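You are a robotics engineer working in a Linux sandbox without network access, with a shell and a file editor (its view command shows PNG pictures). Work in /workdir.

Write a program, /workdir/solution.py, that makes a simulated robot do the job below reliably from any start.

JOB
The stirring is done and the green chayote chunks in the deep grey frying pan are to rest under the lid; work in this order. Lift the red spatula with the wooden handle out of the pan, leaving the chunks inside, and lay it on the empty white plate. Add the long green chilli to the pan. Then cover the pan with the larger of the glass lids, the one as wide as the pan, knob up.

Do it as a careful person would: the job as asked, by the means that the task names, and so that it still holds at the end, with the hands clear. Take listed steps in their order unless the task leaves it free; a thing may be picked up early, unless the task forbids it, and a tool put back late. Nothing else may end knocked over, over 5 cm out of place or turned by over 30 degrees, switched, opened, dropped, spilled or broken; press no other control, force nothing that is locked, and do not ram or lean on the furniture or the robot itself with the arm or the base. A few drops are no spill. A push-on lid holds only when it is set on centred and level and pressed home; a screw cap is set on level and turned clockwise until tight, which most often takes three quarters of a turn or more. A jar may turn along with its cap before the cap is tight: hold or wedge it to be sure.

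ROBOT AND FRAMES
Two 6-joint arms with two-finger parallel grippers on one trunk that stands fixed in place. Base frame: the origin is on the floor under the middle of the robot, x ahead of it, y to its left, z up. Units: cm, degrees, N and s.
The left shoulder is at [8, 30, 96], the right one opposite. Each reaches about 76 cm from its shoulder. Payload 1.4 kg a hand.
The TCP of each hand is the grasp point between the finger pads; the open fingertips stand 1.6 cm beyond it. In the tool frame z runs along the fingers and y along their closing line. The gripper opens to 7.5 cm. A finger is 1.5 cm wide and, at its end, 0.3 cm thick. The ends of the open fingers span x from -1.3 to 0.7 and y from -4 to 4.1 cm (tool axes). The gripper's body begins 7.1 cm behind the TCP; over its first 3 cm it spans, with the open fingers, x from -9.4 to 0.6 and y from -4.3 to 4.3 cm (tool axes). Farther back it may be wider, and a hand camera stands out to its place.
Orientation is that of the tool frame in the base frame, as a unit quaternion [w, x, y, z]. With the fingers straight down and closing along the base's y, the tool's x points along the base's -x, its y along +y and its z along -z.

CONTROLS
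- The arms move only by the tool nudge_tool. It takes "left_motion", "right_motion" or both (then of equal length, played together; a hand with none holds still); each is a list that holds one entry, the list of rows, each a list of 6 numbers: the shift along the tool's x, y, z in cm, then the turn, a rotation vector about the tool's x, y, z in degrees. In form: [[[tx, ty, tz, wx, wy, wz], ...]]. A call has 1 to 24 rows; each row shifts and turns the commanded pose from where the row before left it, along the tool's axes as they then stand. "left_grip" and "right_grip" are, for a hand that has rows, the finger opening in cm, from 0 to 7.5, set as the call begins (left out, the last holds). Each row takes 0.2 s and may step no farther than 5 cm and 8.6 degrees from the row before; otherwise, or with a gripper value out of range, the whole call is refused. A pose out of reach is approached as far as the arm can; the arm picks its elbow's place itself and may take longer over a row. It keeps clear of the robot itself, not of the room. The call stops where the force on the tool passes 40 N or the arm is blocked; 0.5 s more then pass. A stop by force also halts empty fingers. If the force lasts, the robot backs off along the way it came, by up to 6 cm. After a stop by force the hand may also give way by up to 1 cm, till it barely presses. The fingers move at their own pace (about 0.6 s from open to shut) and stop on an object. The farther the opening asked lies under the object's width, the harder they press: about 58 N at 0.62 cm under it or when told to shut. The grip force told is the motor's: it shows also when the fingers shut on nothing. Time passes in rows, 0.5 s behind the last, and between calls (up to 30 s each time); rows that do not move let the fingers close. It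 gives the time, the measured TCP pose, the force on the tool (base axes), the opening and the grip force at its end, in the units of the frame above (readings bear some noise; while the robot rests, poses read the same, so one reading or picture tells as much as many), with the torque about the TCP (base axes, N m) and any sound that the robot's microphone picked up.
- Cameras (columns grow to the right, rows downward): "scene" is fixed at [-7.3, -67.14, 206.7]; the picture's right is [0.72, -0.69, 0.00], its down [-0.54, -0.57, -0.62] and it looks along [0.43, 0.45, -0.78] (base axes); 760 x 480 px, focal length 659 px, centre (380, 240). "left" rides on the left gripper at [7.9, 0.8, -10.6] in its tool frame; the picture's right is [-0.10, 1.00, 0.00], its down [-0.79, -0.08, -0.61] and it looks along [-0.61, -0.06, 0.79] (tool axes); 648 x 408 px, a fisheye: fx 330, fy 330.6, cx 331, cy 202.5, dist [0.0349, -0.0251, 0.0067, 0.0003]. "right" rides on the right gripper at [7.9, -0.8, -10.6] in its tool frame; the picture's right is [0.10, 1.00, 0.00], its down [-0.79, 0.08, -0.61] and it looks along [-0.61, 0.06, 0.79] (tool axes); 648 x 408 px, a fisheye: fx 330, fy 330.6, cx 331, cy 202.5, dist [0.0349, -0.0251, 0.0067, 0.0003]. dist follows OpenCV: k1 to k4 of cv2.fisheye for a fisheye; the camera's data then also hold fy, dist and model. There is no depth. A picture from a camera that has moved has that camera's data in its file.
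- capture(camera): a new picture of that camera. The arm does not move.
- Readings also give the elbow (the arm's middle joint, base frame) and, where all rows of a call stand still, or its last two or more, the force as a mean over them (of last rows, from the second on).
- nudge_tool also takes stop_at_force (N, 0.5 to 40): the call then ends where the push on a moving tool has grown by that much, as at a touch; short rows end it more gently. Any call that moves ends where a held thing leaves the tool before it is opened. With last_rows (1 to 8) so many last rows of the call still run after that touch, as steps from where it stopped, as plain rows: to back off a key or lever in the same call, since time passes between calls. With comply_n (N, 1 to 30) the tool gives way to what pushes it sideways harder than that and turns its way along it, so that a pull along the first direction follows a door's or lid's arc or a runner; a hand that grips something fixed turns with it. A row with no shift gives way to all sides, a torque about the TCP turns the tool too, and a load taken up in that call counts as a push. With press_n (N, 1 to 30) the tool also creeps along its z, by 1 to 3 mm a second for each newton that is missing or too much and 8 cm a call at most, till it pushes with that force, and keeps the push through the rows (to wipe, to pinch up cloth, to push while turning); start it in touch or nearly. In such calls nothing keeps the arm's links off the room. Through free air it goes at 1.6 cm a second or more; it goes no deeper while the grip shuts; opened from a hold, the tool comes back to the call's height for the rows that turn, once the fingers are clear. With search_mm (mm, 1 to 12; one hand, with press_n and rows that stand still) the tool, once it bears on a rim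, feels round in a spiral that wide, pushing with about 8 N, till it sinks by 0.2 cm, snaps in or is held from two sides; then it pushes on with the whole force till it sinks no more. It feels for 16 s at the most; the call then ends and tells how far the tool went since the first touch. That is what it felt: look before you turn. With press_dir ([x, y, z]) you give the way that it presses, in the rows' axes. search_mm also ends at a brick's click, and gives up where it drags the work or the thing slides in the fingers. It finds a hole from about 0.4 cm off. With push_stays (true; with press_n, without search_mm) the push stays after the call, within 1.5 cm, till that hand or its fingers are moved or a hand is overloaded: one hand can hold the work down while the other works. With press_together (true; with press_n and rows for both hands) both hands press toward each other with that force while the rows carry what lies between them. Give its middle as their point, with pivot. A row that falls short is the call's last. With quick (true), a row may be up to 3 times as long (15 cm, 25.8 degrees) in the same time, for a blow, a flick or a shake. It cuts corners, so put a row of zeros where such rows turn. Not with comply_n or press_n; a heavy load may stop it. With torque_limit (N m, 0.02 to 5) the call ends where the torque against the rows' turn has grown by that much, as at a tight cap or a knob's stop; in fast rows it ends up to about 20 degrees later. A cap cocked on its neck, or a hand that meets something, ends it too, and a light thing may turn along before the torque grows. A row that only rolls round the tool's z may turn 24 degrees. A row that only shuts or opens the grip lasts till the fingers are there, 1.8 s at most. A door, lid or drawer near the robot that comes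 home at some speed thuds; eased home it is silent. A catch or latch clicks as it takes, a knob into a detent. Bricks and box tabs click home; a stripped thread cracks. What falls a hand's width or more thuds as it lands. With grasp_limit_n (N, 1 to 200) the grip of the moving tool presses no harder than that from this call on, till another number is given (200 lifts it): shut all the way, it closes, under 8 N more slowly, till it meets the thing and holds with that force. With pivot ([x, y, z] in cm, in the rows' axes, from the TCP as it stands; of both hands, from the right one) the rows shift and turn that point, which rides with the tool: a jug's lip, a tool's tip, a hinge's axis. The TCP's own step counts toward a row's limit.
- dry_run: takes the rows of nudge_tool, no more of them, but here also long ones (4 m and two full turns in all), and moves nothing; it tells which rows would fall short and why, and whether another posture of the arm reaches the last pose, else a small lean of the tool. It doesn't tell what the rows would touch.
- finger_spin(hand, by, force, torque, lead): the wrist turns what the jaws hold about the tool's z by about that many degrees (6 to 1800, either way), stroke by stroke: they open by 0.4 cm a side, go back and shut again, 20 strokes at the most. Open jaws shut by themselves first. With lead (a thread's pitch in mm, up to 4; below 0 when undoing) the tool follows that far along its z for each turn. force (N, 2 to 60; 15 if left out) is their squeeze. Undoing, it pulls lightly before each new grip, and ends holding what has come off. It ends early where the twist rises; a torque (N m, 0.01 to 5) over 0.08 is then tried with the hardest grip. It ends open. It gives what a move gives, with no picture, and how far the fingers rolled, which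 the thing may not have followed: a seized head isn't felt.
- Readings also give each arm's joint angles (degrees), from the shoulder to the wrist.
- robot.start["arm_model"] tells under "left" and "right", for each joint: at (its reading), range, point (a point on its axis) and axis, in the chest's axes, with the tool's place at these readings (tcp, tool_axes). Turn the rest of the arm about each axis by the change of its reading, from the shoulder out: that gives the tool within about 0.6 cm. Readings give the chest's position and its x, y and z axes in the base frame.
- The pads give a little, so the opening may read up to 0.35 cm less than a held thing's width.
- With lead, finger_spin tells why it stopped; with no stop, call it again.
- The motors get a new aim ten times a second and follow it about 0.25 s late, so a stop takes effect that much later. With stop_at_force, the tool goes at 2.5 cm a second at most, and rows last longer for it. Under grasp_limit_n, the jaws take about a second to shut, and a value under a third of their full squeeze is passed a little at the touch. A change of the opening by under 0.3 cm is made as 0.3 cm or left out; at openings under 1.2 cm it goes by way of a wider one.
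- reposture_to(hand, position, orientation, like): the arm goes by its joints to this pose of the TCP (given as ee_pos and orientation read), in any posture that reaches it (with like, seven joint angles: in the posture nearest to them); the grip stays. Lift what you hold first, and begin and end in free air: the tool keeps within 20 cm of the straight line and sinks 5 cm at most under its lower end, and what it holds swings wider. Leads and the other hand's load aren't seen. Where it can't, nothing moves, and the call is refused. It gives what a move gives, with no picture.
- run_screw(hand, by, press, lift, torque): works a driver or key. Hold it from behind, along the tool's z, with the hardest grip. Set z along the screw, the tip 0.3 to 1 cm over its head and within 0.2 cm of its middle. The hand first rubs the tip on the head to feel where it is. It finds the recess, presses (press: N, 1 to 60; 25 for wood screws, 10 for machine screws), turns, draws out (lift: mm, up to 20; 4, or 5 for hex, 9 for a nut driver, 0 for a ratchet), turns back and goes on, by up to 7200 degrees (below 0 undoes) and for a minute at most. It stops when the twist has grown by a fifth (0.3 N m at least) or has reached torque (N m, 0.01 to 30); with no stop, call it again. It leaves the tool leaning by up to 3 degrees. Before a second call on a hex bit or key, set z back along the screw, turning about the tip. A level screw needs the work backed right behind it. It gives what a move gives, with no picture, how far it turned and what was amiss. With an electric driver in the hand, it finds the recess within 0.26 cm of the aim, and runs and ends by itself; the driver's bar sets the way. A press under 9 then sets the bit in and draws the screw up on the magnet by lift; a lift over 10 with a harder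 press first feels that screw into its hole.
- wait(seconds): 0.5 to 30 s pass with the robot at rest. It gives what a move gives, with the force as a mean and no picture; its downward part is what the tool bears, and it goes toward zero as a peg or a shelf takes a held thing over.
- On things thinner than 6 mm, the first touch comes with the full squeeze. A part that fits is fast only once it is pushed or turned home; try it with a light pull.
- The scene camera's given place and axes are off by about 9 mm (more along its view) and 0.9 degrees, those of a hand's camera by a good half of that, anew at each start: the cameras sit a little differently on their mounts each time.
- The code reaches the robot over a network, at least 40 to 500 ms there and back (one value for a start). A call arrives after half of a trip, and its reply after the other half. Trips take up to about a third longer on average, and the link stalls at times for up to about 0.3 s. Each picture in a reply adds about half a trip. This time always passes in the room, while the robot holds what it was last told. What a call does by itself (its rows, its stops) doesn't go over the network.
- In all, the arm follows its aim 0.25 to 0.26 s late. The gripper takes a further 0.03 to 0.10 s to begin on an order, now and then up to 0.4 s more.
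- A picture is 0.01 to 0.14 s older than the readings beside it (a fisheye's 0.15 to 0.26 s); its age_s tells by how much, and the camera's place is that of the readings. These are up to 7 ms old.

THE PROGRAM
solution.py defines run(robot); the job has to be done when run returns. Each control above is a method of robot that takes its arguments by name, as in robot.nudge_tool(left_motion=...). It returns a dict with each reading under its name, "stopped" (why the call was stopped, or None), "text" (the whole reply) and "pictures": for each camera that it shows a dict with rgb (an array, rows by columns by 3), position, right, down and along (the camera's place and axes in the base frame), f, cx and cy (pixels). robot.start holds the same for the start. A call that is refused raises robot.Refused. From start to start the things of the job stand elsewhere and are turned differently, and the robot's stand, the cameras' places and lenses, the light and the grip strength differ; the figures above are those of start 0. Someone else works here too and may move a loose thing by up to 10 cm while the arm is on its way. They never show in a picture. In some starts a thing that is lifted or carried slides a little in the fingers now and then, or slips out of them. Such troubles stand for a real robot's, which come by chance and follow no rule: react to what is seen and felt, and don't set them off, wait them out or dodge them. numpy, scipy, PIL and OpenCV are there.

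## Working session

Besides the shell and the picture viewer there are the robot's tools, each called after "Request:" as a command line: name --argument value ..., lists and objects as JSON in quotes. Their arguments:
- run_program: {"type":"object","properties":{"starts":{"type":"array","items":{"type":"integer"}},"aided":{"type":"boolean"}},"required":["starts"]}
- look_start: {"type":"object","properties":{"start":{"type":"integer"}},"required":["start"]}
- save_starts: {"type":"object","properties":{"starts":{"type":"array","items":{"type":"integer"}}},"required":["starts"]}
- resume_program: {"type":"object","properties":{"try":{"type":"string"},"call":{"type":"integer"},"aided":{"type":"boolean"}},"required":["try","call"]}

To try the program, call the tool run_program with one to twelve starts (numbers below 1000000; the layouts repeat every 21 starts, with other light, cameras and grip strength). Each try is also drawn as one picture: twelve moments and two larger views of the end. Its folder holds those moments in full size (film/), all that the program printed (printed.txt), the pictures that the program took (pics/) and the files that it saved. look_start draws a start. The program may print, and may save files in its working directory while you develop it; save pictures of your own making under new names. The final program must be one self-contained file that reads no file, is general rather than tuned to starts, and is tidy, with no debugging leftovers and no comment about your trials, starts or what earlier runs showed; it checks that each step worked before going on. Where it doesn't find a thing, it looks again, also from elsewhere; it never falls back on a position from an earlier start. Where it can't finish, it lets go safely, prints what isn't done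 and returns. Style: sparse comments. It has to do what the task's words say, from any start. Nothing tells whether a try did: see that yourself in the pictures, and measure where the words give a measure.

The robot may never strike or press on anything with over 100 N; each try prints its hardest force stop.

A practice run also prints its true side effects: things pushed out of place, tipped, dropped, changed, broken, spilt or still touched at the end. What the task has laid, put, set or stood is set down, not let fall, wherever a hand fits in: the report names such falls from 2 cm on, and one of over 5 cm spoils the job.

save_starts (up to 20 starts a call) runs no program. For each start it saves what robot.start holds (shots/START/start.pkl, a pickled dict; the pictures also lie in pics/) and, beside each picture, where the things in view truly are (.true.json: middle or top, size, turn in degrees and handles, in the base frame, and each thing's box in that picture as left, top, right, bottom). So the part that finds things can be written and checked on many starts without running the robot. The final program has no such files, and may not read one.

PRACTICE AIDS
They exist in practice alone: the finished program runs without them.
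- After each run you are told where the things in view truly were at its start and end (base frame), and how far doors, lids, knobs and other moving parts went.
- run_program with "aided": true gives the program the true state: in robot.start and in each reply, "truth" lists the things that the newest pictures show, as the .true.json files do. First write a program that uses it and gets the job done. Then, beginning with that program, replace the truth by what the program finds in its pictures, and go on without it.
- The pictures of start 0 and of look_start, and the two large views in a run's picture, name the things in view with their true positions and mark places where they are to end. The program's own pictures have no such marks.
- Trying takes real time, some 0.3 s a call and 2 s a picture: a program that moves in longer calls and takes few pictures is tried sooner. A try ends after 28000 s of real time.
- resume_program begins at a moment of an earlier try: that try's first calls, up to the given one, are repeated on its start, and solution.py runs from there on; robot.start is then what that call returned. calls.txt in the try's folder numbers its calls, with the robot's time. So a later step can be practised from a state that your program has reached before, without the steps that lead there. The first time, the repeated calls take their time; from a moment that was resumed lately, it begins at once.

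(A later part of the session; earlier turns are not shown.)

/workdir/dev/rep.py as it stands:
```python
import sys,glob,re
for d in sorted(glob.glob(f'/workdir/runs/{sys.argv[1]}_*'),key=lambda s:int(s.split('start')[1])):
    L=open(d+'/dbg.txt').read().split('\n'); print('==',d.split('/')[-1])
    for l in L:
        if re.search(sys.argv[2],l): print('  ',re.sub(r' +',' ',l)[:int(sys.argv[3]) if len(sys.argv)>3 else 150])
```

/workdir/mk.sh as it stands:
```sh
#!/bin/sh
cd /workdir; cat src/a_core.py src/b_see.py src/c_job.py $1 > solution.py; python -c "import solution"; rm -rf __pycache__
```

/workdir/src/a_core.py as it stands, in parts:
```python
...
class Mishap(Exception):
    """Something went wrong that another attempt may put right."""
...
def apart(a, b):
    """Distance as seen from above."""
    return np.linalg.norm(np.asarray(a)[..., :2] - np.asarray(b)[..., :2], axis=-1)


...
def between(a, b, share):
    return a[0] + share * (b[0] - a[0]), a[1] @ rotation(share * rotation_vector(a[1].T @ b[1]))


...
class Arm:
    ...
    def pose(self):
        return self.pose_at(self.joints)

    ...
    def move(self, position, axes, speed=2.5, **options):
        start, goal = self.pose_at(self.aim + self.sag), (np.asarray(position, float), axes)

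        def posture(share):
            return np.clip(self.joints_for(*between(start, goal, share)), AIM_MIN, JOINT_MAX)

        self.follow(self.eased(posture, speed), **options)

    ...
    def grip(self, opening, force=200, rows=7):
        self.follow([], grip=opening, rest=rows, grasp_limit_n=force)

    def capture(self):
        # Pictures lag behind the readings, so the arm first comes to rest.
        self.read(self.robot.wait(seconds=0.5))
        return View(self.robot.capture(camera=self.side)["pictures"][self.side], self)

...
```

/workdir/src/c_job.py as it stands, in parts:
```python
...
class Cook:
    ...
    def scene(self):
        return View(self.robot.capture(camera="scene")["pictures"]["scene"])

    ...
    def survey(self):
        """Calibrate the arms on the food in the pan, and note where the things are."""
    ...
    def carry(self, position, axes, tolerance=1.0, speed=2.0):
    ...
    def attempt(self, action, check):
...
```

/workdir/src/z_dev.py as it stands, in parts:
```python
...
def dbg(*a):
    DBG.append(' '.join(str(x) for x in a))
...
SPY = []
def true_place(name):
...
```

Request:
run_program --starts '[30,28]' --aided true

```text
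start 30: the program ran to its end; ended at 841 s after 465 calls; force stops 0; side effects: none; picture: runs/017_start30/film.png
truly, at the start (base frame, cm): red silicone spatula middle [47.9, 5.3, 97.0], turned -90.0 degrees; side plate middle [47.7, -34.8, 91.0], turned 159.0 degrees; chilli middle [45.0, -17.0, 91.1], turned 0.0 degrees; deep frying pan middle [55.7, 7.4, 95.1], turned 35.0 degrees; glass pan lid middle [49.0, 35.0, 93.7], turned -90.0 degrees; chayote chunk middle [43.0, 11.4, 92.1], turned 172.0 degrees; chayote chunk middle [41.9, 9.1, 92.3], turned 171.0 degrees; chayote chunk middle [47.1, 12.9, 92.0], turned 171.0 degrees; chayote chunk middle [40.5, 6.8, 91.9], turned 171.0 degrees; chayote chunk middle [45.2, 10.1, 92.4], turned 171.0 degrees; chayote chunk middle [39.1, 4.9, 92.1], turned 172.0 degrees; chayote chunk middle [37.7, 4.2, 92.0], turned 171.0 degrees; chayote chunk middle [43.8, 6.1, 92.2], turned 171.0 degrees; chayote chunk middle [49.3, 11.9, 91.9], turned 172.0 degrees; chayote chunk middle [41.8, 4.7, 91.8], turned 171.0 degrees; chayote chunk middle [37.3, 1.4, 92.0], turned 174.0 degrees
truly, at the end (base frame, cm): red silicone spatula middle [50.2, -36.4, 92.6], turned 150.0 degrees; side plate middle [47.7, -34.8, 91.0], turned 159.0 degrees; chilli middle [45.0, -17.0, 91.1], turned 0.0 degrees; deep frying pan middle [55.9, 7.4, 95.1], turned 34.0 degrees; glass pan lid middle [47.8, 2.2, 101.6], turned -145.0 degrees; chayote chunk middle [43.2, 11.4, 91.9], turned 172.0 degrees; chayote chunk middle [42.1, 9.2, 92.2], turned 171.0 degrees; chayote chunk middle [47.4, 12.8, 91.7], turned 171.0 degrees; chayote chunk middle [40.7, 6.9, 91.8], turned 171.0 degrees; chayote chunk middle [45.3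, 10.0, 92.3], turned 169.0 degrees; chayote chunk middle [39.2, 5.2, 92.1], turned 176.0 degrees; chayote chunk middle [37.9, 4.4, 91.9], turned 170.0 degrees; chayote chunk middle [49.5, 12.0, 91.9], turned 172.0 degrees; chayote chunk middle [43.9, 6.1, 92.2], turned 171.0 degrees; chayote chunk middle [45.1, 7.1, 91.5], turned 169.0 degrees; chayote chunk middle [41.8, -6.2, 92.0], turned 171.0 degrees
truly, parts that move: middle burner knob turns from 0 (shut) to 170 (open) degrees: 0 at the start, 0 to 0 on the way, 0 at the end; left burner knob turns from 0 (shut) to 170 (open) degrees: 0 at the start, 0 to 0 on the way, 0 at the end; kitchen scale tare button slides from 0 (shut) to 2 (open) mm: -0 at the start, -0 to -0 on the way, -0 at the end
Trying again: dropped
Trying again: dropped
Trying again: dropped
Trying again: dropped

start 28: the program ran to its end; ended at 883 s after 478 calls; force stops 0; side effects: none; picture: runs/017_start28/film.png
truly, at the start (base frame, cm): red silicone spatula middle [57.9, 5.3, 97.0], turned -90.0 degrees; side plate middle [58.7, -41.3, 91.0], turned -79.0 degrees; chilli middle [55.0, -17.0, 91.1], turned 0.0 degrees; deep frying pan middle [65.7, 7.4, 95.1], turned 35.0 degrees; glass pan lid middle [59.0, 35.0, 93.7], turned -90.0 degrees; chayote chunk middle [53.0, 11.4, 92.1], turned 172.0 degrees; chayote chunk middle [57.1, 12.9, 92.0], turned 171.0 degrees; chayote chunk middle [51.9, 9.1, 92.3], turned 171.0 degrees; chayote chunk middle [50.5, 6.8, 91.9], turned 171.0 degrees; chayote chunk middle [55.2, 10.1, 92.4], turned 171.0 degrees; chayote chunk middle [49.1, 4.9, 92.1], turned 172.0 degrees; chayote chunk middle [51.9, -6.6, 92.1], turned 172.0 degrees; chayote chunk middle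 [47.7, 4.2, 92.0], turned 171.0 degrees; chayote chunk middle [59.3, 11.9, 91.9], turned 172.0 degrees; chayote chunk middle [53.8, 6.1, 92.2], turned 171.0 degrees; chayote chunk middle [51.8, 4.7, 91.8], turned 171.0 degrees
truly, at the end (base frame, cm): red silicone spatula middle [61.1, -40.8, 92.6], turned -167.0 degrees; side plate middle [58.7, -41.3, 91.0], turned -79.0 degrees; chilli middle [55.0, -17.0, 91.1], turned 0.0 degrees; deep frying pan middle [65.8, 7.2, 95.1], turned 34.0 degrees; glass pan lid middle [58.0, 1.9, 101.2], turned -121.0 degrees; chayote chunk middle [53.2, 11.3, 92.0], turned 172.0 degrees; chayote chunk middle [52.0, 9.1, 92.2], turned 171.0 degrees; chayote chunk middle [50.7, 6.8, 91.8], turned 171.0 degrees; chayote chunk middle [47.8, 4.2, 91.9], turned 169.0 degrees; chayote chunk middle [49.2, 5.0, 92.1], turned 174.0 degrees; chayote chunk middle [57.4, 12.6, 91.8], turned 170.0 degrees; chayote chunk middle [51.8, -6.6, 92.1], turned 171.0 degrees; chayote chunk middle [55.3, 9.9, 92.3], turned 170.0 degrees
truly, parts that move: middle burner knob turns from 0 (shut) to 170 (open) degrees: 0 at the start, 0 to 0 on the way, 0 at the end; left burner knob turns from 0 (shut) to 170 (open) degrees: 0 at the start, 0 to 0 on the way, 0 at the end; right burner knob turns from 0 (shut) to 170 (open) degrees: 0 at the start, 0 to 0 on the way, 0 at the end; kitchen scale tare button slides from 0 (shut) to 2 (open) mm: -0 at the start, -0 to -0 on the way, -0 at the end
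Trying again: dropped
Trying again: dropped
Trying again: dropped
Trying again: dropped
```

```bash
cd /workdir && python dev/rep.py 017 'DROPPED|RESULT|FIND lid lll |leant|out of reach|SHOWN lid F|MOVED True|EXC (move|lid)' 150
```

```text
== 017_start28
   FIND lid lll [59.38 35.18 96.44 0. 0. ] score 0.57 err [ 0.38 0.18 -0.06 0. 0. ]
   DROPPED 0.3 [58.3, 25.8, 97.9] 19
   EXC move_lid Mishap('dropped')
   FIND lid lll [ 58.7 26.57 100.25 272. 18. ] score 0.46 err [ 0.4 -0.13 -0.35 -88. -1. ]
   FIND lid lll [ 58. 1.87 104.81 0. 0. ] score 0.49 err [ 0.3 -0.03 0.41 0. -2. ]
   RESULT 0.3 [57.6, 1.9, 101.6] 2
   SHOWN lid False [ 1.5 -1.12] 0.29
   FIND lid lll [ 58. 1.87 104.81 0. 0. ] score 0.49 err [ 0.3 -0.03 0.41 0. -2. ]
   FIND lid lll [59.45 35.06 96.56 0. 0. ] score 0.55 err [0.25 0.06 0.06 0. 0. ]
   DROPPED 0.48 [57.5, 20.4, 98.7] 22
   EXC move_lid Mishap('dropped')
   FIND lid lll [ 57.77 21.33 100.93 280. 22. ] score 0.45 err [ 0.37 -0.17 -0.27 -80. 0. ]
   FIND lid lll [ 57.88 1.86 104.68 0. 0. ] score 0.48 err [ 0.38 0.06 0.18 0. -3. ]
   RESULT 0.48 [57.3, 1.9, 101.7] 3
   FIND lid lll [59.26 35.05 96.44 0. 0. ] score 0.55 err [ 0.26 0.05 -0.06 0. 0. ]
   DROPPED 0.62 [57.2, 17.3, 99.2] 25
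   EXC move_lid Mishap('dropped')
   FIND lid lll [ 57.41 18.25 101.31 272. 26. ] score 0.43 err [ 0.41 -0.25 -0.39 -88. 1. ]
   FIND lid lll [ 58.31 2.24 104.33 0. 0. ] score 0.42 err [ 0.61 -0.06 -0.07 0. -3. ]
   RESULT 0.62 [57.6, 2.4, 101.6] 3
   FIND lid lll [58.76 34.81 96.56 0. 0. ] score 0.6 err [0.26 0.11 0.06 0. 0. ]
   DROPPED 0.8 [58.0, 8.3, 101.9] 1
   EXC move_lid Mishap('dropped')
   FIND lid lll [ 58.27 8.16 105.06 0. 0. ] score 0.52 err [ 0.27 -0.04 0.36 0. -1. ]
   SHOWN lid False [ 1.19 -0.31] 0.24
   FIND lid lll [ 58.33 8.22 104.94 0. 0. ] score 0.5 err [ 0.33 0.02 0.24 0. -1. ]
   FIND lid lll [ 58.38 1.87 104.32 0. 0. ] score 0.48 err [ 0.38 -0.03 0.32 0. 0. ]
   RESULT 0.8 [58.0, 1.9, 101.2] 0
== 017_start30
   FIND lid lll [48.88 35. 96.75 0. 0. ] score 0.59 err [-0.12 0. 0.25 0. 0. ]
   SHOWN lid False [0.62 1.19] 0.17
   FIND lid lll [48.95 40.69 96.75 0. 0. ] score 0.54 err [-0.15 -0.01 0.25 0. 0. ]
   DROPPED 0.3 [49.0, 30.0, 97.6] 18
   EXC move_lid Mishap('dropped')
   FIND lid lll [ 49.04 30.76 100.31 272. 16. ] score 0.48 err [ 0.04 -0.14 0.01 -88. -2. ]
   FIND lid lll [ 48.06 1.62 104.62 0. 0. ] score 0.47 err [ 0.16 -0.18 0.22 0. -2. ]
   RESULT 0.3 [47.8, 1.8, 101.6] 2
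   FIND lid lll [48.88 35.25 96.7 0. 0. ] score 0.59 err [-0.02 0.05 0.2 0. 0. ]
   DROPPED 0.48 [47.2, 20.5, 98.6] 22
   EXC move_lid Mishap('dropped')
   FIND lid lll [ 47.31 21.32 100.81 264. 22. ] score 0.45 err [ 0.21 -0.28 -0.29 -96. 0. ]
   FIND lid lll [ 48.19 1.62 104.25 0. 0. ] score 0.49 err [ 0.19 -0.18 0.25 0. 0. ]
   RESULT 0.48 [48.0, 1.8, 101.2] 0
   FIND lid lll [48.63 35.25 96.75 0. 0. ] score 0.6 err [-0.07 0.05 0.25 0. 0. ]
   DROPPED 0.62 [46.8, 16.6, 99.2] 25
   EXC move_lid Mishap('dropped')
   FIND lid lll [ 46.73 17.6 101.87 280. 20. ] score 0.42 err [ 0.03 -0.2 0.07 -80. -5. ]
   FIND lid lll [ 48. 1.25 104.5 0. 0. ] score 0.47 err [ 0.3 -0.25 0.1 0. -4. ]
   RESULT 0.62 [47.6, 1.4, 101.6] 4
   FIND lid lll [48.57 35.25 96.69 0. 0. ] score 0.58 err [-0.03 0.05 0.19 0. 0. ]
   DROPPED 0.8 [48.0, 8.8, 101.9] 0
   EXC move_lid Mishap('dropped')
   FIND lid lll [ 48.24 8.54 104.88 0. 0. ] score 0.49 err [ 0.34 -0.26 0.17 0. 0. ]
   FIND lid lll [ 48.06 1.93 104.63 0. 0. ] score 0.49 err [ 0.16 -0.17 0.23 0. -2. ]
   RESULT 0.8 [47.8, 2.2, 101.6] 2
```

```bash
cd /workdir && cp src/exp.py src/exp_lid.py && cat > src/exp.py <<'E'


def _run(robot):
    cook = Cook(robot); cook.survey(); arm = cook.right; carry = cook.carry
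    rng = np.random.default_rng(int(abs(true_place('plate')[1]) * 10))
    for name, action, check in (('spatula', cook.move_spatula, cook.spatula_on_plate), ('chilli', cook.move_chilli, cook.chilli_in_pan)):
        todo = [0.0, rng.uniform(.1, .5), rng.uniform(.3, 1)] if name == 'spatula' else [rng.uniform(0, .5), rng.uniform(.5, 1)]
        def dropping(position, axes, *a, **k):
            if todo and position is not None and apart(position, arm.pose[0]) > 8:
                f = todo.pop(0); arm.move(*between(arm.pose, (position, axes), f), 2.0)
                arm.grip(4); arm.grip(0); cook.scene(); arm.capture(); t = SPY[0].T[name]
                dbg('DROPPED', name, round(f, 2), t['centre'], t['yaw'], t['tilt']); raise Mishap('dropped')
            return carry(position, axes, *a, **k)
        cook.carry = dropping
        try:
            cook.attempt(action, check)
        except Unfinished as e:
            print('FAILED', e); return
        dbg('RESULT', SPY[0].T[name]['centre'], SPY[0].T[name]['tilt'])
E
./mk.sh "src/z_dev.py src/exp.py"
```

```text
(no output)
```

Request:
run_program --starts '[30,28,21,27]' --aided true

```text
start 30: the program ran to its end; ended at 590 s after 346 calls; force stops 0; side effects: none; picture: runs/018_start30/film.png
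truly, at the start (base frame, cm): red silicone spatula middle [47.9, 5.3, 97.0], turned -90.0 degrees; side plate middle [47.7, -34.8, 91.0], turned 159.0 degrees; chilli middle [45.0, -17.0, 91.1], turned 0.0 degrees; deep frying pan middle [55.7, 7.4, 95.1], turned 35.0 degrees; glass pan lid middle [49.0, 35.0, 93.7], turned -90.0 degrees; chayote chunk middle [43.0, 11.4, 92.1], turned 172.0 degrees; chayote chunk middle [41.9, 9.1, 92.3], turned 171.0 degrees; chayote chunk middle [47.1, 12.9, 92.0], turned 171.0 degrees; chayote chunk middle [40.5, 6.8, 91.9], turned 171.0 degrees; chayote chunk middle [45.2, 10.1, 92.4], turned 171.0 degrees; chayote chunk middle [39.1, 4.9, 92.1], turned 172.0 degrees; chayote chunk middle [37.7, 4.2, 92.0], turned 171.0 degrees; chayote chunk middle [43.8, 6.1, 92.2], turned 171.0 degrees; chayote chunk middle [49.3, 11.9, 91.9], turned 172.0 degrees; chayote chunk middle [41.8, 4.7, 91.8], turned 171.0 degrees; chayote chunk middle [37.3, 1.4, 92.0], turned 174.0 degrees
truly, at the end (base frame, cm): red silicone spatula middle [50.0, -36.4, 92.6], turned 150.0 degrees; side plate middle [47.2, -35.3, 91.0], turned 154.0 degrees; chilli middle [44.6, -0.6, 94.2], turned 37.0 degrees; deep frying pan middle [55.8, 7.3, 95.1], turned 35.0 degrees; glass pan lid middle [49.0, 35.0, 93.7], turned -90.0 degrees; chayote chunk middle [43.1, 11.3, 92.0], turned 171.0 degrees; chayote chunk middle [42.0, 9.1, 92.2], turned 171.0 degrees; chayote chunk middle [47.6, 12.5, 91.7], turned 172.0 degrees; chayote chunk middle [40.6, 6.8, 91.9], turned 171.0 degrees; chayote chunk middle [45.1, 9.8, 92.3], turned 171.0 degrees; chayote chunk middle [39.2, 5.0, 92.1], turned 172.0 degrees; chayote chunk middle [37.7, 4.2, 91.9], turned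 170.0 degrees; chayote chunk middle [49.5, 11.8, 91.9], turned 169.0 degrees; chayote chunk middle [43.8, 6.1, 92.2], turned 171.0 degrees; chayote chunk middle [42.5, -6.7, 91.9], turned 174.0 degrees; chayote chunk middle [45.3, 6.8, 91.5], turned 171.0 degrees
truly, parts that move: middle burner knob turns from 0 (shut) to 170 (open) degrees: 0 at the start, 0 to 0 on the way, 0 at the end; left burner knob turns from 0 (shut) to 170 (open) degrees: 0 at the start, 0 to 0 on the way, 0 at the end
Trying again: dropped
Trying again: dropped
Trying again: dropped
Trying again: dropped
Trying again: dropped

start 28: the program ran to its end; ended at 734 s after 428 calls; force stops 0; side effects: none; picture: runs/018_start28/film.png
truly, at the start (base frame, cm): red silicone spatula middle [57.9, 5.3, 97.0], turned -90.0 degrees; side plate middle [58.7, -41.3, 91.0], turned -79.0 degrees; chilli middle [55.0, -17.0, 91.1], turned 0.0 degrees; deep frying pan middle [65.7, 7.4, 95.1], turned 35.0 degrees; glass pan lid middle [59.0, 35.0, 93.7], turned -90.0 degrees; chayote chunk middle [53.0, 11.4, 92.1], turned 172.0 degrees; chayote chunk middle [57.1, 12.9, 92.0], turned 171.0 degrees; chayote chunk middle [51.9, 9.1, 92.3], turned 171.0 degrees; chayote chunk middle [50.5, 6.8, 91.9], turned 171.0 degrees; chayote chunk middle [55.2, 10.1, 92.4], turned 171.0 degrees; chayote chunk middle [49.1, 4.9, 92.1], turned 172.0 degrees; chayote chunk middle [51.9, -6.6, 92.1], turned 172.0 degrees; chayote chunk middle [47.7, 4.2, 92.0], turned 171.0 degrees; chayote chunk middle [59.3, 11.9, 91.9], turned 172.0 degrees; chayote chunk middle [53.8, 6.1, 92.2], turned 171.0 degrees; chayote chunk middle [51.8, 4.7, 91.8], turned 171.0 degrees
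truly, at the end (base frame, cm): red silicone spatula middle [61.8, -41.8, 92.6], turned 180.0 degrees; side plate middle [58.7, -41.3, 91.0], turned -79.0 degrees; chilli middle [50.7, -2.9, 94.4], turned 23.0 degrees; deep frying pan middle [63.4, 3.9, 95.1], turned 33.0 degrees; glass pan lid middle [59.0, 35.0, 93.7], turned -90.0 degrees; chayote chunk middle [49.0, -8.8, 91.7], turned 160.0 degrees; chayote chunk middle [45.7, -5.8, 92.3], turned 172.0 degrees; chayote chunk middle [50.7, 8.2, 92.0], turned 171.0 degrees; chayote chunk middle [53.6, -10.9, 92.1], turned 166.0 degrees; chayote chunk middle [49.6, 6.0, 92.2], turned 170.0 degrees; chayote chunk middle [48.2, 3.8, 91.8], turned 170.0 degrees; chayote chunk middle [44.8, -1.5, 92.0], turned 172.0 degrees; chayote chunk middle [45.3, 1.3, 91.9], turned 168.0 degrees
truly, parts that move: middle burner knob turns from 0 (shut) to 170 (open) degrees: 0 at the start, 0 to 0 on the way, 0 at the end; left burner knob turns from 0 (shut) to 170 (open) degrees: 0 at the start, 0 to 0 on the way, 0 at the end; right burner knob turns from 0 (shut) to 170 (open) degrees: 0 at the start, 0 to 0 on the way, 0 at the end
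Trying again: dropped
Trying again: dropped
Trying again: dropped
Trying again: dropped
Trying again: dropped
Trying again: the fingers did not get to the chilli
Trying again: the fingers did not get to the chilli
Trying again: the fingers did not get to the chilli
Trying again: the fingers did not get to the chilli

start 21: the program ran to its end; ended at 773 s after 409 calls; force stops 0; side effects: none; picture: runs/018_start21/film.png
truly, at the start (base frame, cm): red silicone spatula middle [52.9, 10.3, 97.0], turned -90.0 degrees; side plate middle [52.6, -35.6, 91.0], turned 30.0 degrees; chilli middle [50.0, -12.0, 91.1], turned 0.0 degrees; deep frying pan middle [60.7, 12.4, 95.1], turned 35.0 degrees; glass pan lid middle [54.0, 40.0, 93.7], turned -90.0 degrees; chayote chunk middle [48.0, 16.4, 92.1], turned 172.0 degrees; chayote chunk middle [46.9, 14.1, 92.3], turned 171.0 degrees; chayote chunk middle [45.5, 11.8, 91.9], turned 171.0 degrees; chayote chunk middle [42.7, 9.2, 92.0], turned 171.0 degrees; chayote chunk middle [44.1, 9.9, 92.1], turned 172.0 degrees; chayote chunk middle [52.1, 17.9, 92.0], turned 171.0 degrees; chayote chunk middle [50.2, 15.1, 92.4], turned 171.0 degrees; chayote chunk middle [46.8, 9.7, 91.8], turned 171.0 degrees; chayote chunk middle [42.3, 6.4, 92.0], turned 174.0 degrees; chayote chunk middle [48.8, 11.1, 92.2], turned 171.0 degrees; chayote chunk middle [45.7, 7.8, 92.1], turned 174.0 degrees
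truly, at the end (base frame, cm): red silicone spatula middle [55.8, -37.1, 92.6], turned 149.0 degrees; side plate middle [52.5, -35.4, 91.0], turned 29.0 degrees; chilli middle [46.6, 4.5, 94.7], turned -17.0 degrees; deep frying pan middle [60.8, 12.2, 95.1], turned 34.0 degrees; glass pan lid middle [54.0, 40.0, 93.7], turned -90.0 degrees; chayote chunk middle [46.5, 14.3, 92.2], turned 146.0 degrees; chayote chunk middle [44.9, 12.3, 91.8], turned 179.0 degrees; chayote chunk middle [48.1, 16.3, 92.0], turned 171.0 degrees; chayote chunk middle [42.8, 9.2, 91.9], turned 173.0 degrees; chayote chunk middle [44.1, 10.1, 92.1], turned -175.0 degrees; chayote chunk middle [50.6, 15.9, 92.3], turned 177.0 degrees; chayote chunk middle [46.3, 10.1, 91.7], turned -173.0 degrees; chayote chunk middle [42.6, 6.2, 91.9], turned -178.0 degrees; chayote chunk middle [48.3, 11.5, 91.4], turned -147.0 degrees; chayote chunk middle [53.4, 17.7, 91.8], turned 167.0 degrees; chayote chunk middle [46.1, 7.9, 92.0], turned 178.0 degrees
truly, parts that move: middle burner knob turns from 0 (shut) to 170 (open) degrees: 0 at the start, 0 to 0 on the way, 0 at the end; left burner knob turns from 0 (shut) to 170 (open) degrees: 0 at the start, 0 to 0 on the way, 0 at the end; right burner knob turns from 0 (shut) to 170 (open) degrees: 0 at the start, 0 to 0 on the way, 0 at the end
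Trying again: dropped
Trying again: dropped
Trying again: dropped
Trying again: dropped
Trying again: dropped
Trying again: stopped in row 4 (right hand): the held thing left the tool; the commanded pose is now the measured one

start 27: the program ran to its end; ended at 592 s after 332 calls; force stops 0; side effects: none; picture: runs/018_start27/film.png
truly, at the start (base frame, cm): red silicone spatula middle [52.9, 0.3, 97.0], turned -90.0 degrees; side plate middle [59.2, -43.8, 91.0], turned 170.0 degrees; chilli middle [50.0, -22.0, 91.1], turned 0.0 degrees; deep frying pan middle [60.7, 2.4, 95.1], turned 35.0 degrees; glass pan lid middle [54.0, 30.0, 93.7], turned -90.0 degrees; chayote chunk middle [46.9, -11.6, 92.1], turned 172.0 degrees; chayote chunk middle [43.2, -7.8, 92.4], turned 173.0 degrees; chayote chunk middle [49.0, -8.9, 91.7], turned 173.0 degrees; chayote chunk middle [48.3, -7.0, 91.7], turned 171.0 degrees; chayote chunk middle [42.3, -3.6, 92.0], turned 174.0 degrees; chayote chunk middle [45.8, -4.8, 91.7], turned 172.0 degrees; chayote chunk middle [48.0, 6.4, 92.1], turned 172.0 degrees; chayote chunk middle [52.1, 7.9, 92.0], turned 171.0 degrees; chayote chunk middle [46.9, 4.1, 92.3], turned 171.0 degrees; chayote chunk middle [45.7, -2.2, 92.1], turned 174.0 degrees; chayote chunk middle [50.5, -5.4, 91.9], turned 171.0 degrees
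truly, at the end (base frame, cm): red silicone spatula middle [61.4, -45.2, 92.6], turned 150.0 degrees; side plate middle [59.2, -43.8, 91.0], turned 170.0 degrees; chilli middle [48.4, -6.9, 94.3], turned -164.0 degrees; deep frying pan middle [60.8, 2.3, 95.1], turned 35.0 degrees; glass pan lid middle [54.0, 30.0, 93.7], turned -90.0 degrees; chayote chunk middle [46.9, -11.4, 92.0], turned 172.0 degrees; chayote chunk middle [43.3, -7.8, 92.4], turned 174.0 degrees; chayote chunk middle [42.3, -3.5, 92.0], turned 174.0 degrees; chayote chunk middle [49.2, -8.7, 91.7], turned 174.0 degrees; chayote chunk middle [54.4, -13.1, 91.9], turned 166.0 degrees; chayote chunk middle [52.1, -9.7, 91.8], turned 164.0 degrees; chayote chunk middle [48.1, 6.4, 92.0], turned 172.0 degrees; chayote chunk middle [47.0, 4.1, 92.2], turned 171.0 degrees; chayote chunk middle [54.0, -8.3, 93.7], turned 92.0 degrees; chayote chunk middle [54.7, -10.8, 92.0], turned 166.0 degrees; chayote chunk middle [52.2, 7.8, 91.9], turned 171.0 degrees
truly, parts that move: middle burner knob turns from 0 (shut) to 170 (open) degrees: 0 at the start, 0 to 0 on the way, 0 at the end; left burner knob turns from 0 (shut) to 170 (open) degrees: 0 at the start, 0 to 0 on the way, 0 at the end; right burner knob turns from 0 (shut) to 170 (open) degrees: 0 at the start, 0 to 0 on the way, 0 at the end
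Trying again: dropped
Trying again: dropped
Trying again: dropped
Trying again: dropped
Trying again: dropped
```

```bash
cd /workdir && python dev/rep.py 018 'DROPPED|RESULT|FIND (spatula|chilli) (r|s)|leant|out of reach|MOVED True' 130 | awk '!/FIND/{c=0} /FIND/{c++} c<3'
```

```text
== 018_start21
   FIND spatula rrr [53. 7.16 96.49 89.25 10.75] score 0.82 err [ 0.13 -0.19 0.01 -0.08 0.74]
   DROPPED spatula 0.0 [49.0, 10.2, 96.9] -86.0 12
   FIND spatula rrr [49.33 7.12 96.17 93.75 11.5 ] score 0.88 err [ 0.12 -0.15 -0.15 -0.29 0.22]
   DROPPED spatula 0.21 [46.1, 1.7, 97.4] -110.0 11
   FIND spatula rrr [ 45.32 -1.42 97.8 70.5 -10.25] score 0.84 err [ 0.22 -0.36 -0.19 0.43 1.05]
   DROPPED spatula 0.58 [49.7, -21.5, 90.6] 179.0 2
   FIND spatula rrr [ 46.96 -21.71 90.21 359.25 -0.25] score 0.86 err [ 0.26 -0.25 -0.39 -0.08 -0.25]
   FIND spatula rrr [ 46.78 -21.84 90.75 -0.75 -0.36] score 0.89 err [ 0.08 -0.37 0.15 -0.08 -0.36]
   RESULT [55.8, -37.1, 92.6] 2
   FIND chilli rrr [ 51. -12.37 91.31 0. 6. ] score 0.84 err [-0. -0.37 0.21 0. 6. ]
   DROPPED chilli 0.31 [46.0, -15.3, 90.7] -39.0 109
   FIND chilli rrr [ 44.83 -15.27 92.06 151.04 8.12] score 0.67 err [ -1.94 0.66 1.36 -169.96 8.12]
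   FIND chilli rrr [ 46.83 -16.39 91.12 326. 4. ] score 0.84 err [ 0.06 -0.46 0.42 5. 4. ]
   DROPPED chilli 0.63 [46.8, 5.2, 94.0] -40.0 11
   FIND chilli rrr [ 47.5 4.18 93.94 319.04 -0.04] score 0.82 err [-0.07 -0.38 -0.06 -0.96 -0.04]
   FIND chilli rrr [ 47.43 4.24 94.19 318.96 -1.92] score 0.88 err [-0.13 -0.32 0.19 -1.04 -1.92]
   RESULT [46.6, 4.5, 94.7] 26
== 018_start27
   FIND spatula rrr [53.37 -2.41 95.86 88.5 8.5 ] score 0.78 err [ 0.5 0.24 -0.61 -0.83 -1.51]
   DROPPED spatula 0.0 [49.6, 0.3, 96.9] -90.0 12
   FIND spatula rrr [49.95 -2.44 96.09 89.25 12.11] score 0.87 err [ 0.35 0.2 -0.26 -0.75 1.45]
   DROPPED spatula 0.44 [55.3, -20.7, 91.8] -168.0 8
   FIND spatula rrr [ 52.56 -21.34 91.39 11.61 -1.75] score 0.85 err [ 0.19 -0.05 -0.55 0.17 0.92]
   FIND spatula rrr [ 52.76 -21.33 91.44 11.61 -2.25] score 0.84 err [ 0.4 -0.03 -0.5 0.17 0.42]
   DROPPED spatula 0.78 [59.8, -39.7, 92.6] 160.0 4
   FIND spatula rrr [ 57.49 -38.78 92.06 339.39 -0.36] score 0.86 err [ 0.5 -0.12 -0.54 -0.29 -0.36]
   FIND spatula rrr [ 58.91 -43.85 92.06 330. 0.39] score 0.84 err [ 0.12 -0.13 -0.54 -0.42 0.39]
   RESULT [61.4, -45.2, 92.6] 2
   FIND chilli rrr [ 51.62 -23.25 90.81 260. 10.04] score 0.75 err [ 0.18 -0.06 -0.29 -1. 10.04]
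   DROPPED chilli 0.37 [48.4, -22.5, 91.1] -99.0 11
   FIND chilli rrr [ 48.41 -22.92 91.31 256.96 12.04] score 0.82 err [ 0.17 0.57 0.22 -4.04 12.04]
   DROPPED chilli 0.93 [49.9, -6.2, 94.5] -177.0 13
   FIND chilli rrr [ 49.39 -6.07 93.81 182. 0.04] score 0.87 err [ 0.48 0.18 -0.69 -1. 0.04]
   FIND chilli rrr [ 48.08 -7. 94.06 197.04 3.96] score 0.85 err [ 0.64 0.18 -0.24 1.04 3.96]
   RESULT [48.4, -6.9, 94.3] 17
== 018_start28
   FIND spatula rrr [58.19 2.28 96.34 89.25 10.75] score 0.88 err [ 0.33 -0.07 -0.14 -0.08 0.74]
   DROPPED spatula 0.0 [53.2, 5.1, 96.9] -87.0 11
   FIND spatula rrr [53.67 2.18 96.22 92.25 11.86] score 0.88 err [ 0.33 0.03 -0.12 -0.44 1.21]
   DROPPED spatula 0.12 [49.4, 0.8, 98.8] -96.0 1
   FIND spatula rrr [49.43 -2.2 98.69 83.64 -0.36] score 0.88 err [ 0.31 -0.02 -0.11 -0.98 -0.36]
   DROPPED spatula 0.64 [57.3, -26.2, 90.6] -160.0 2
   FIND spatula rrr [ 54.86 -27.38 90.25 19.86 -0.03] score 0.87 err [ 0.37 -0.13 -0.35 -0.46 -0.03]
   FIND spatula rrr [ 54.58 -27.44 90.68 19.86 0. ] score 0.89 err [ 0.09 -0.19 0.08 -0.46 0. ]
   RESULT [61.8, -41.8, 92.6] 2
   FIND chilli rrr [ 56. -17.06 91.25 0. 6.04] score 0.81 err [ 0. -0.06 0.15 0. 6.04]
   DROPPED chilli 0.02 [54.9, -16.8, 91.1] 1.0 11
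   FIND chilli rrr [ 56.05 -16.99 90.93 2. -1.96] score 0.88 err [ 0.15 -0.21 -0.17 1. -1.96]
   DROPPED chilli 0.54 [51.7, -7.2, 94.5] -40.0 40
   FIND chilli rrr [ 53.11 -8.47 94.49 325.92 -7.8 ] score 0.7 err [ 0.65 -0.63 -0.01 5.92 -7.8 ]
   FIND chilli rrr [ 51.93 -10.29 94.24 328.96 0.08] score 0.77 err [ 0.3 -0.23 0.14 2.96 0.08]
   PAN_HAS_MOVED True [55.94 -1.5 90.12 36. 0. ]
   FIND chilli rrr [52.03 -2.56 94.06 26. 0.96] score 0.82 err [ 0.41 -0.05 -0.34 3. 0.96]
   RESULT [50.7, -2.9, 94.4] 29
== 018_start30
   FIND spatula rrr [48.04 2.27 96.54 89.25 10.75] score 0.87 err [ 0.17 -0.08 0.07 -0.08 0.74]
   FIND spatula rrr [48.04 2.22 96.6 89.61 11.11] score 0.8 err [ 0.17 -0.13 0.12 0.28 1.1 ]
   DROPPED spatula 0.0 [42.8, 5.5, 96.9] -89.0 12
   FIND spatula rrr [43. 2.57 96.28 90.36 12.58] score 0.88 err [ 0.17 0.01 -0.03 -0.31 1.27]
   FIND spatula rrr [43. 2.39 96.41 90.75 14.11] score 0.86 err [ 0.17 -0.17 0.1 0.08 2.8 ]
   DROPPED spatula 0.18 [42.0, -0.7, 96.9] -111.0 13
   FIND spatula rrr [ 41.2 -3.59 97.57 68.61 -11.5 ] score 0.85 err [ 0.27 -0.16 0.04 0.04 0.48]
   DROPPED spatula 0.74 [48.1, -27.0, 92.5] 158.0 3
   FIND spatula rrr [ 45.9 -26.18 91.96 337.5 -0.11] score 0.85 err [ 0.57 -0.33 -0.51 -0.08 -0.77]
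   FIND spatula rrr [ 47.48 -35.16 92.25 329.64 -0.03] score 0.88 err [ 0.07 -0.27 -0.35 -0.2 -0.03]
   RESULT [50.0, -36.4, 92.6] 2
   FIND chilli rrr [ 45.94 -17.31 91.18 0.96 5.96] score 0.84 err [-0.06 -0.31 0.08 0.96 5.96]
   DROPPED chilli 0.2 [44.7, -16.9, 90.6] -2.0 171
   FIND chilli rrr [ 45.51 -17.07 90.86 -2. 6.8 ] score 0.82 err [-0.19 -0.14 0.26 0. 6.8 ]
   DROPPED chilli 0.82 [44.2, -3.2, 94.6] 25.0 67
   FIND chilli rrr [45.38 -2.7 94.19 20.96 -2.92] score 0.81 err [ 0.28 0.08 -0.41 -4.04 -2.92]
   FIND chilli rrr [45.51 -0.2 94.12 33.04 10. ] score 0.87 err [ 0.11 -0.2 -0.08 -3.96 10. ]
   RESULT [44.6, -0.6, 94.2] 43
```

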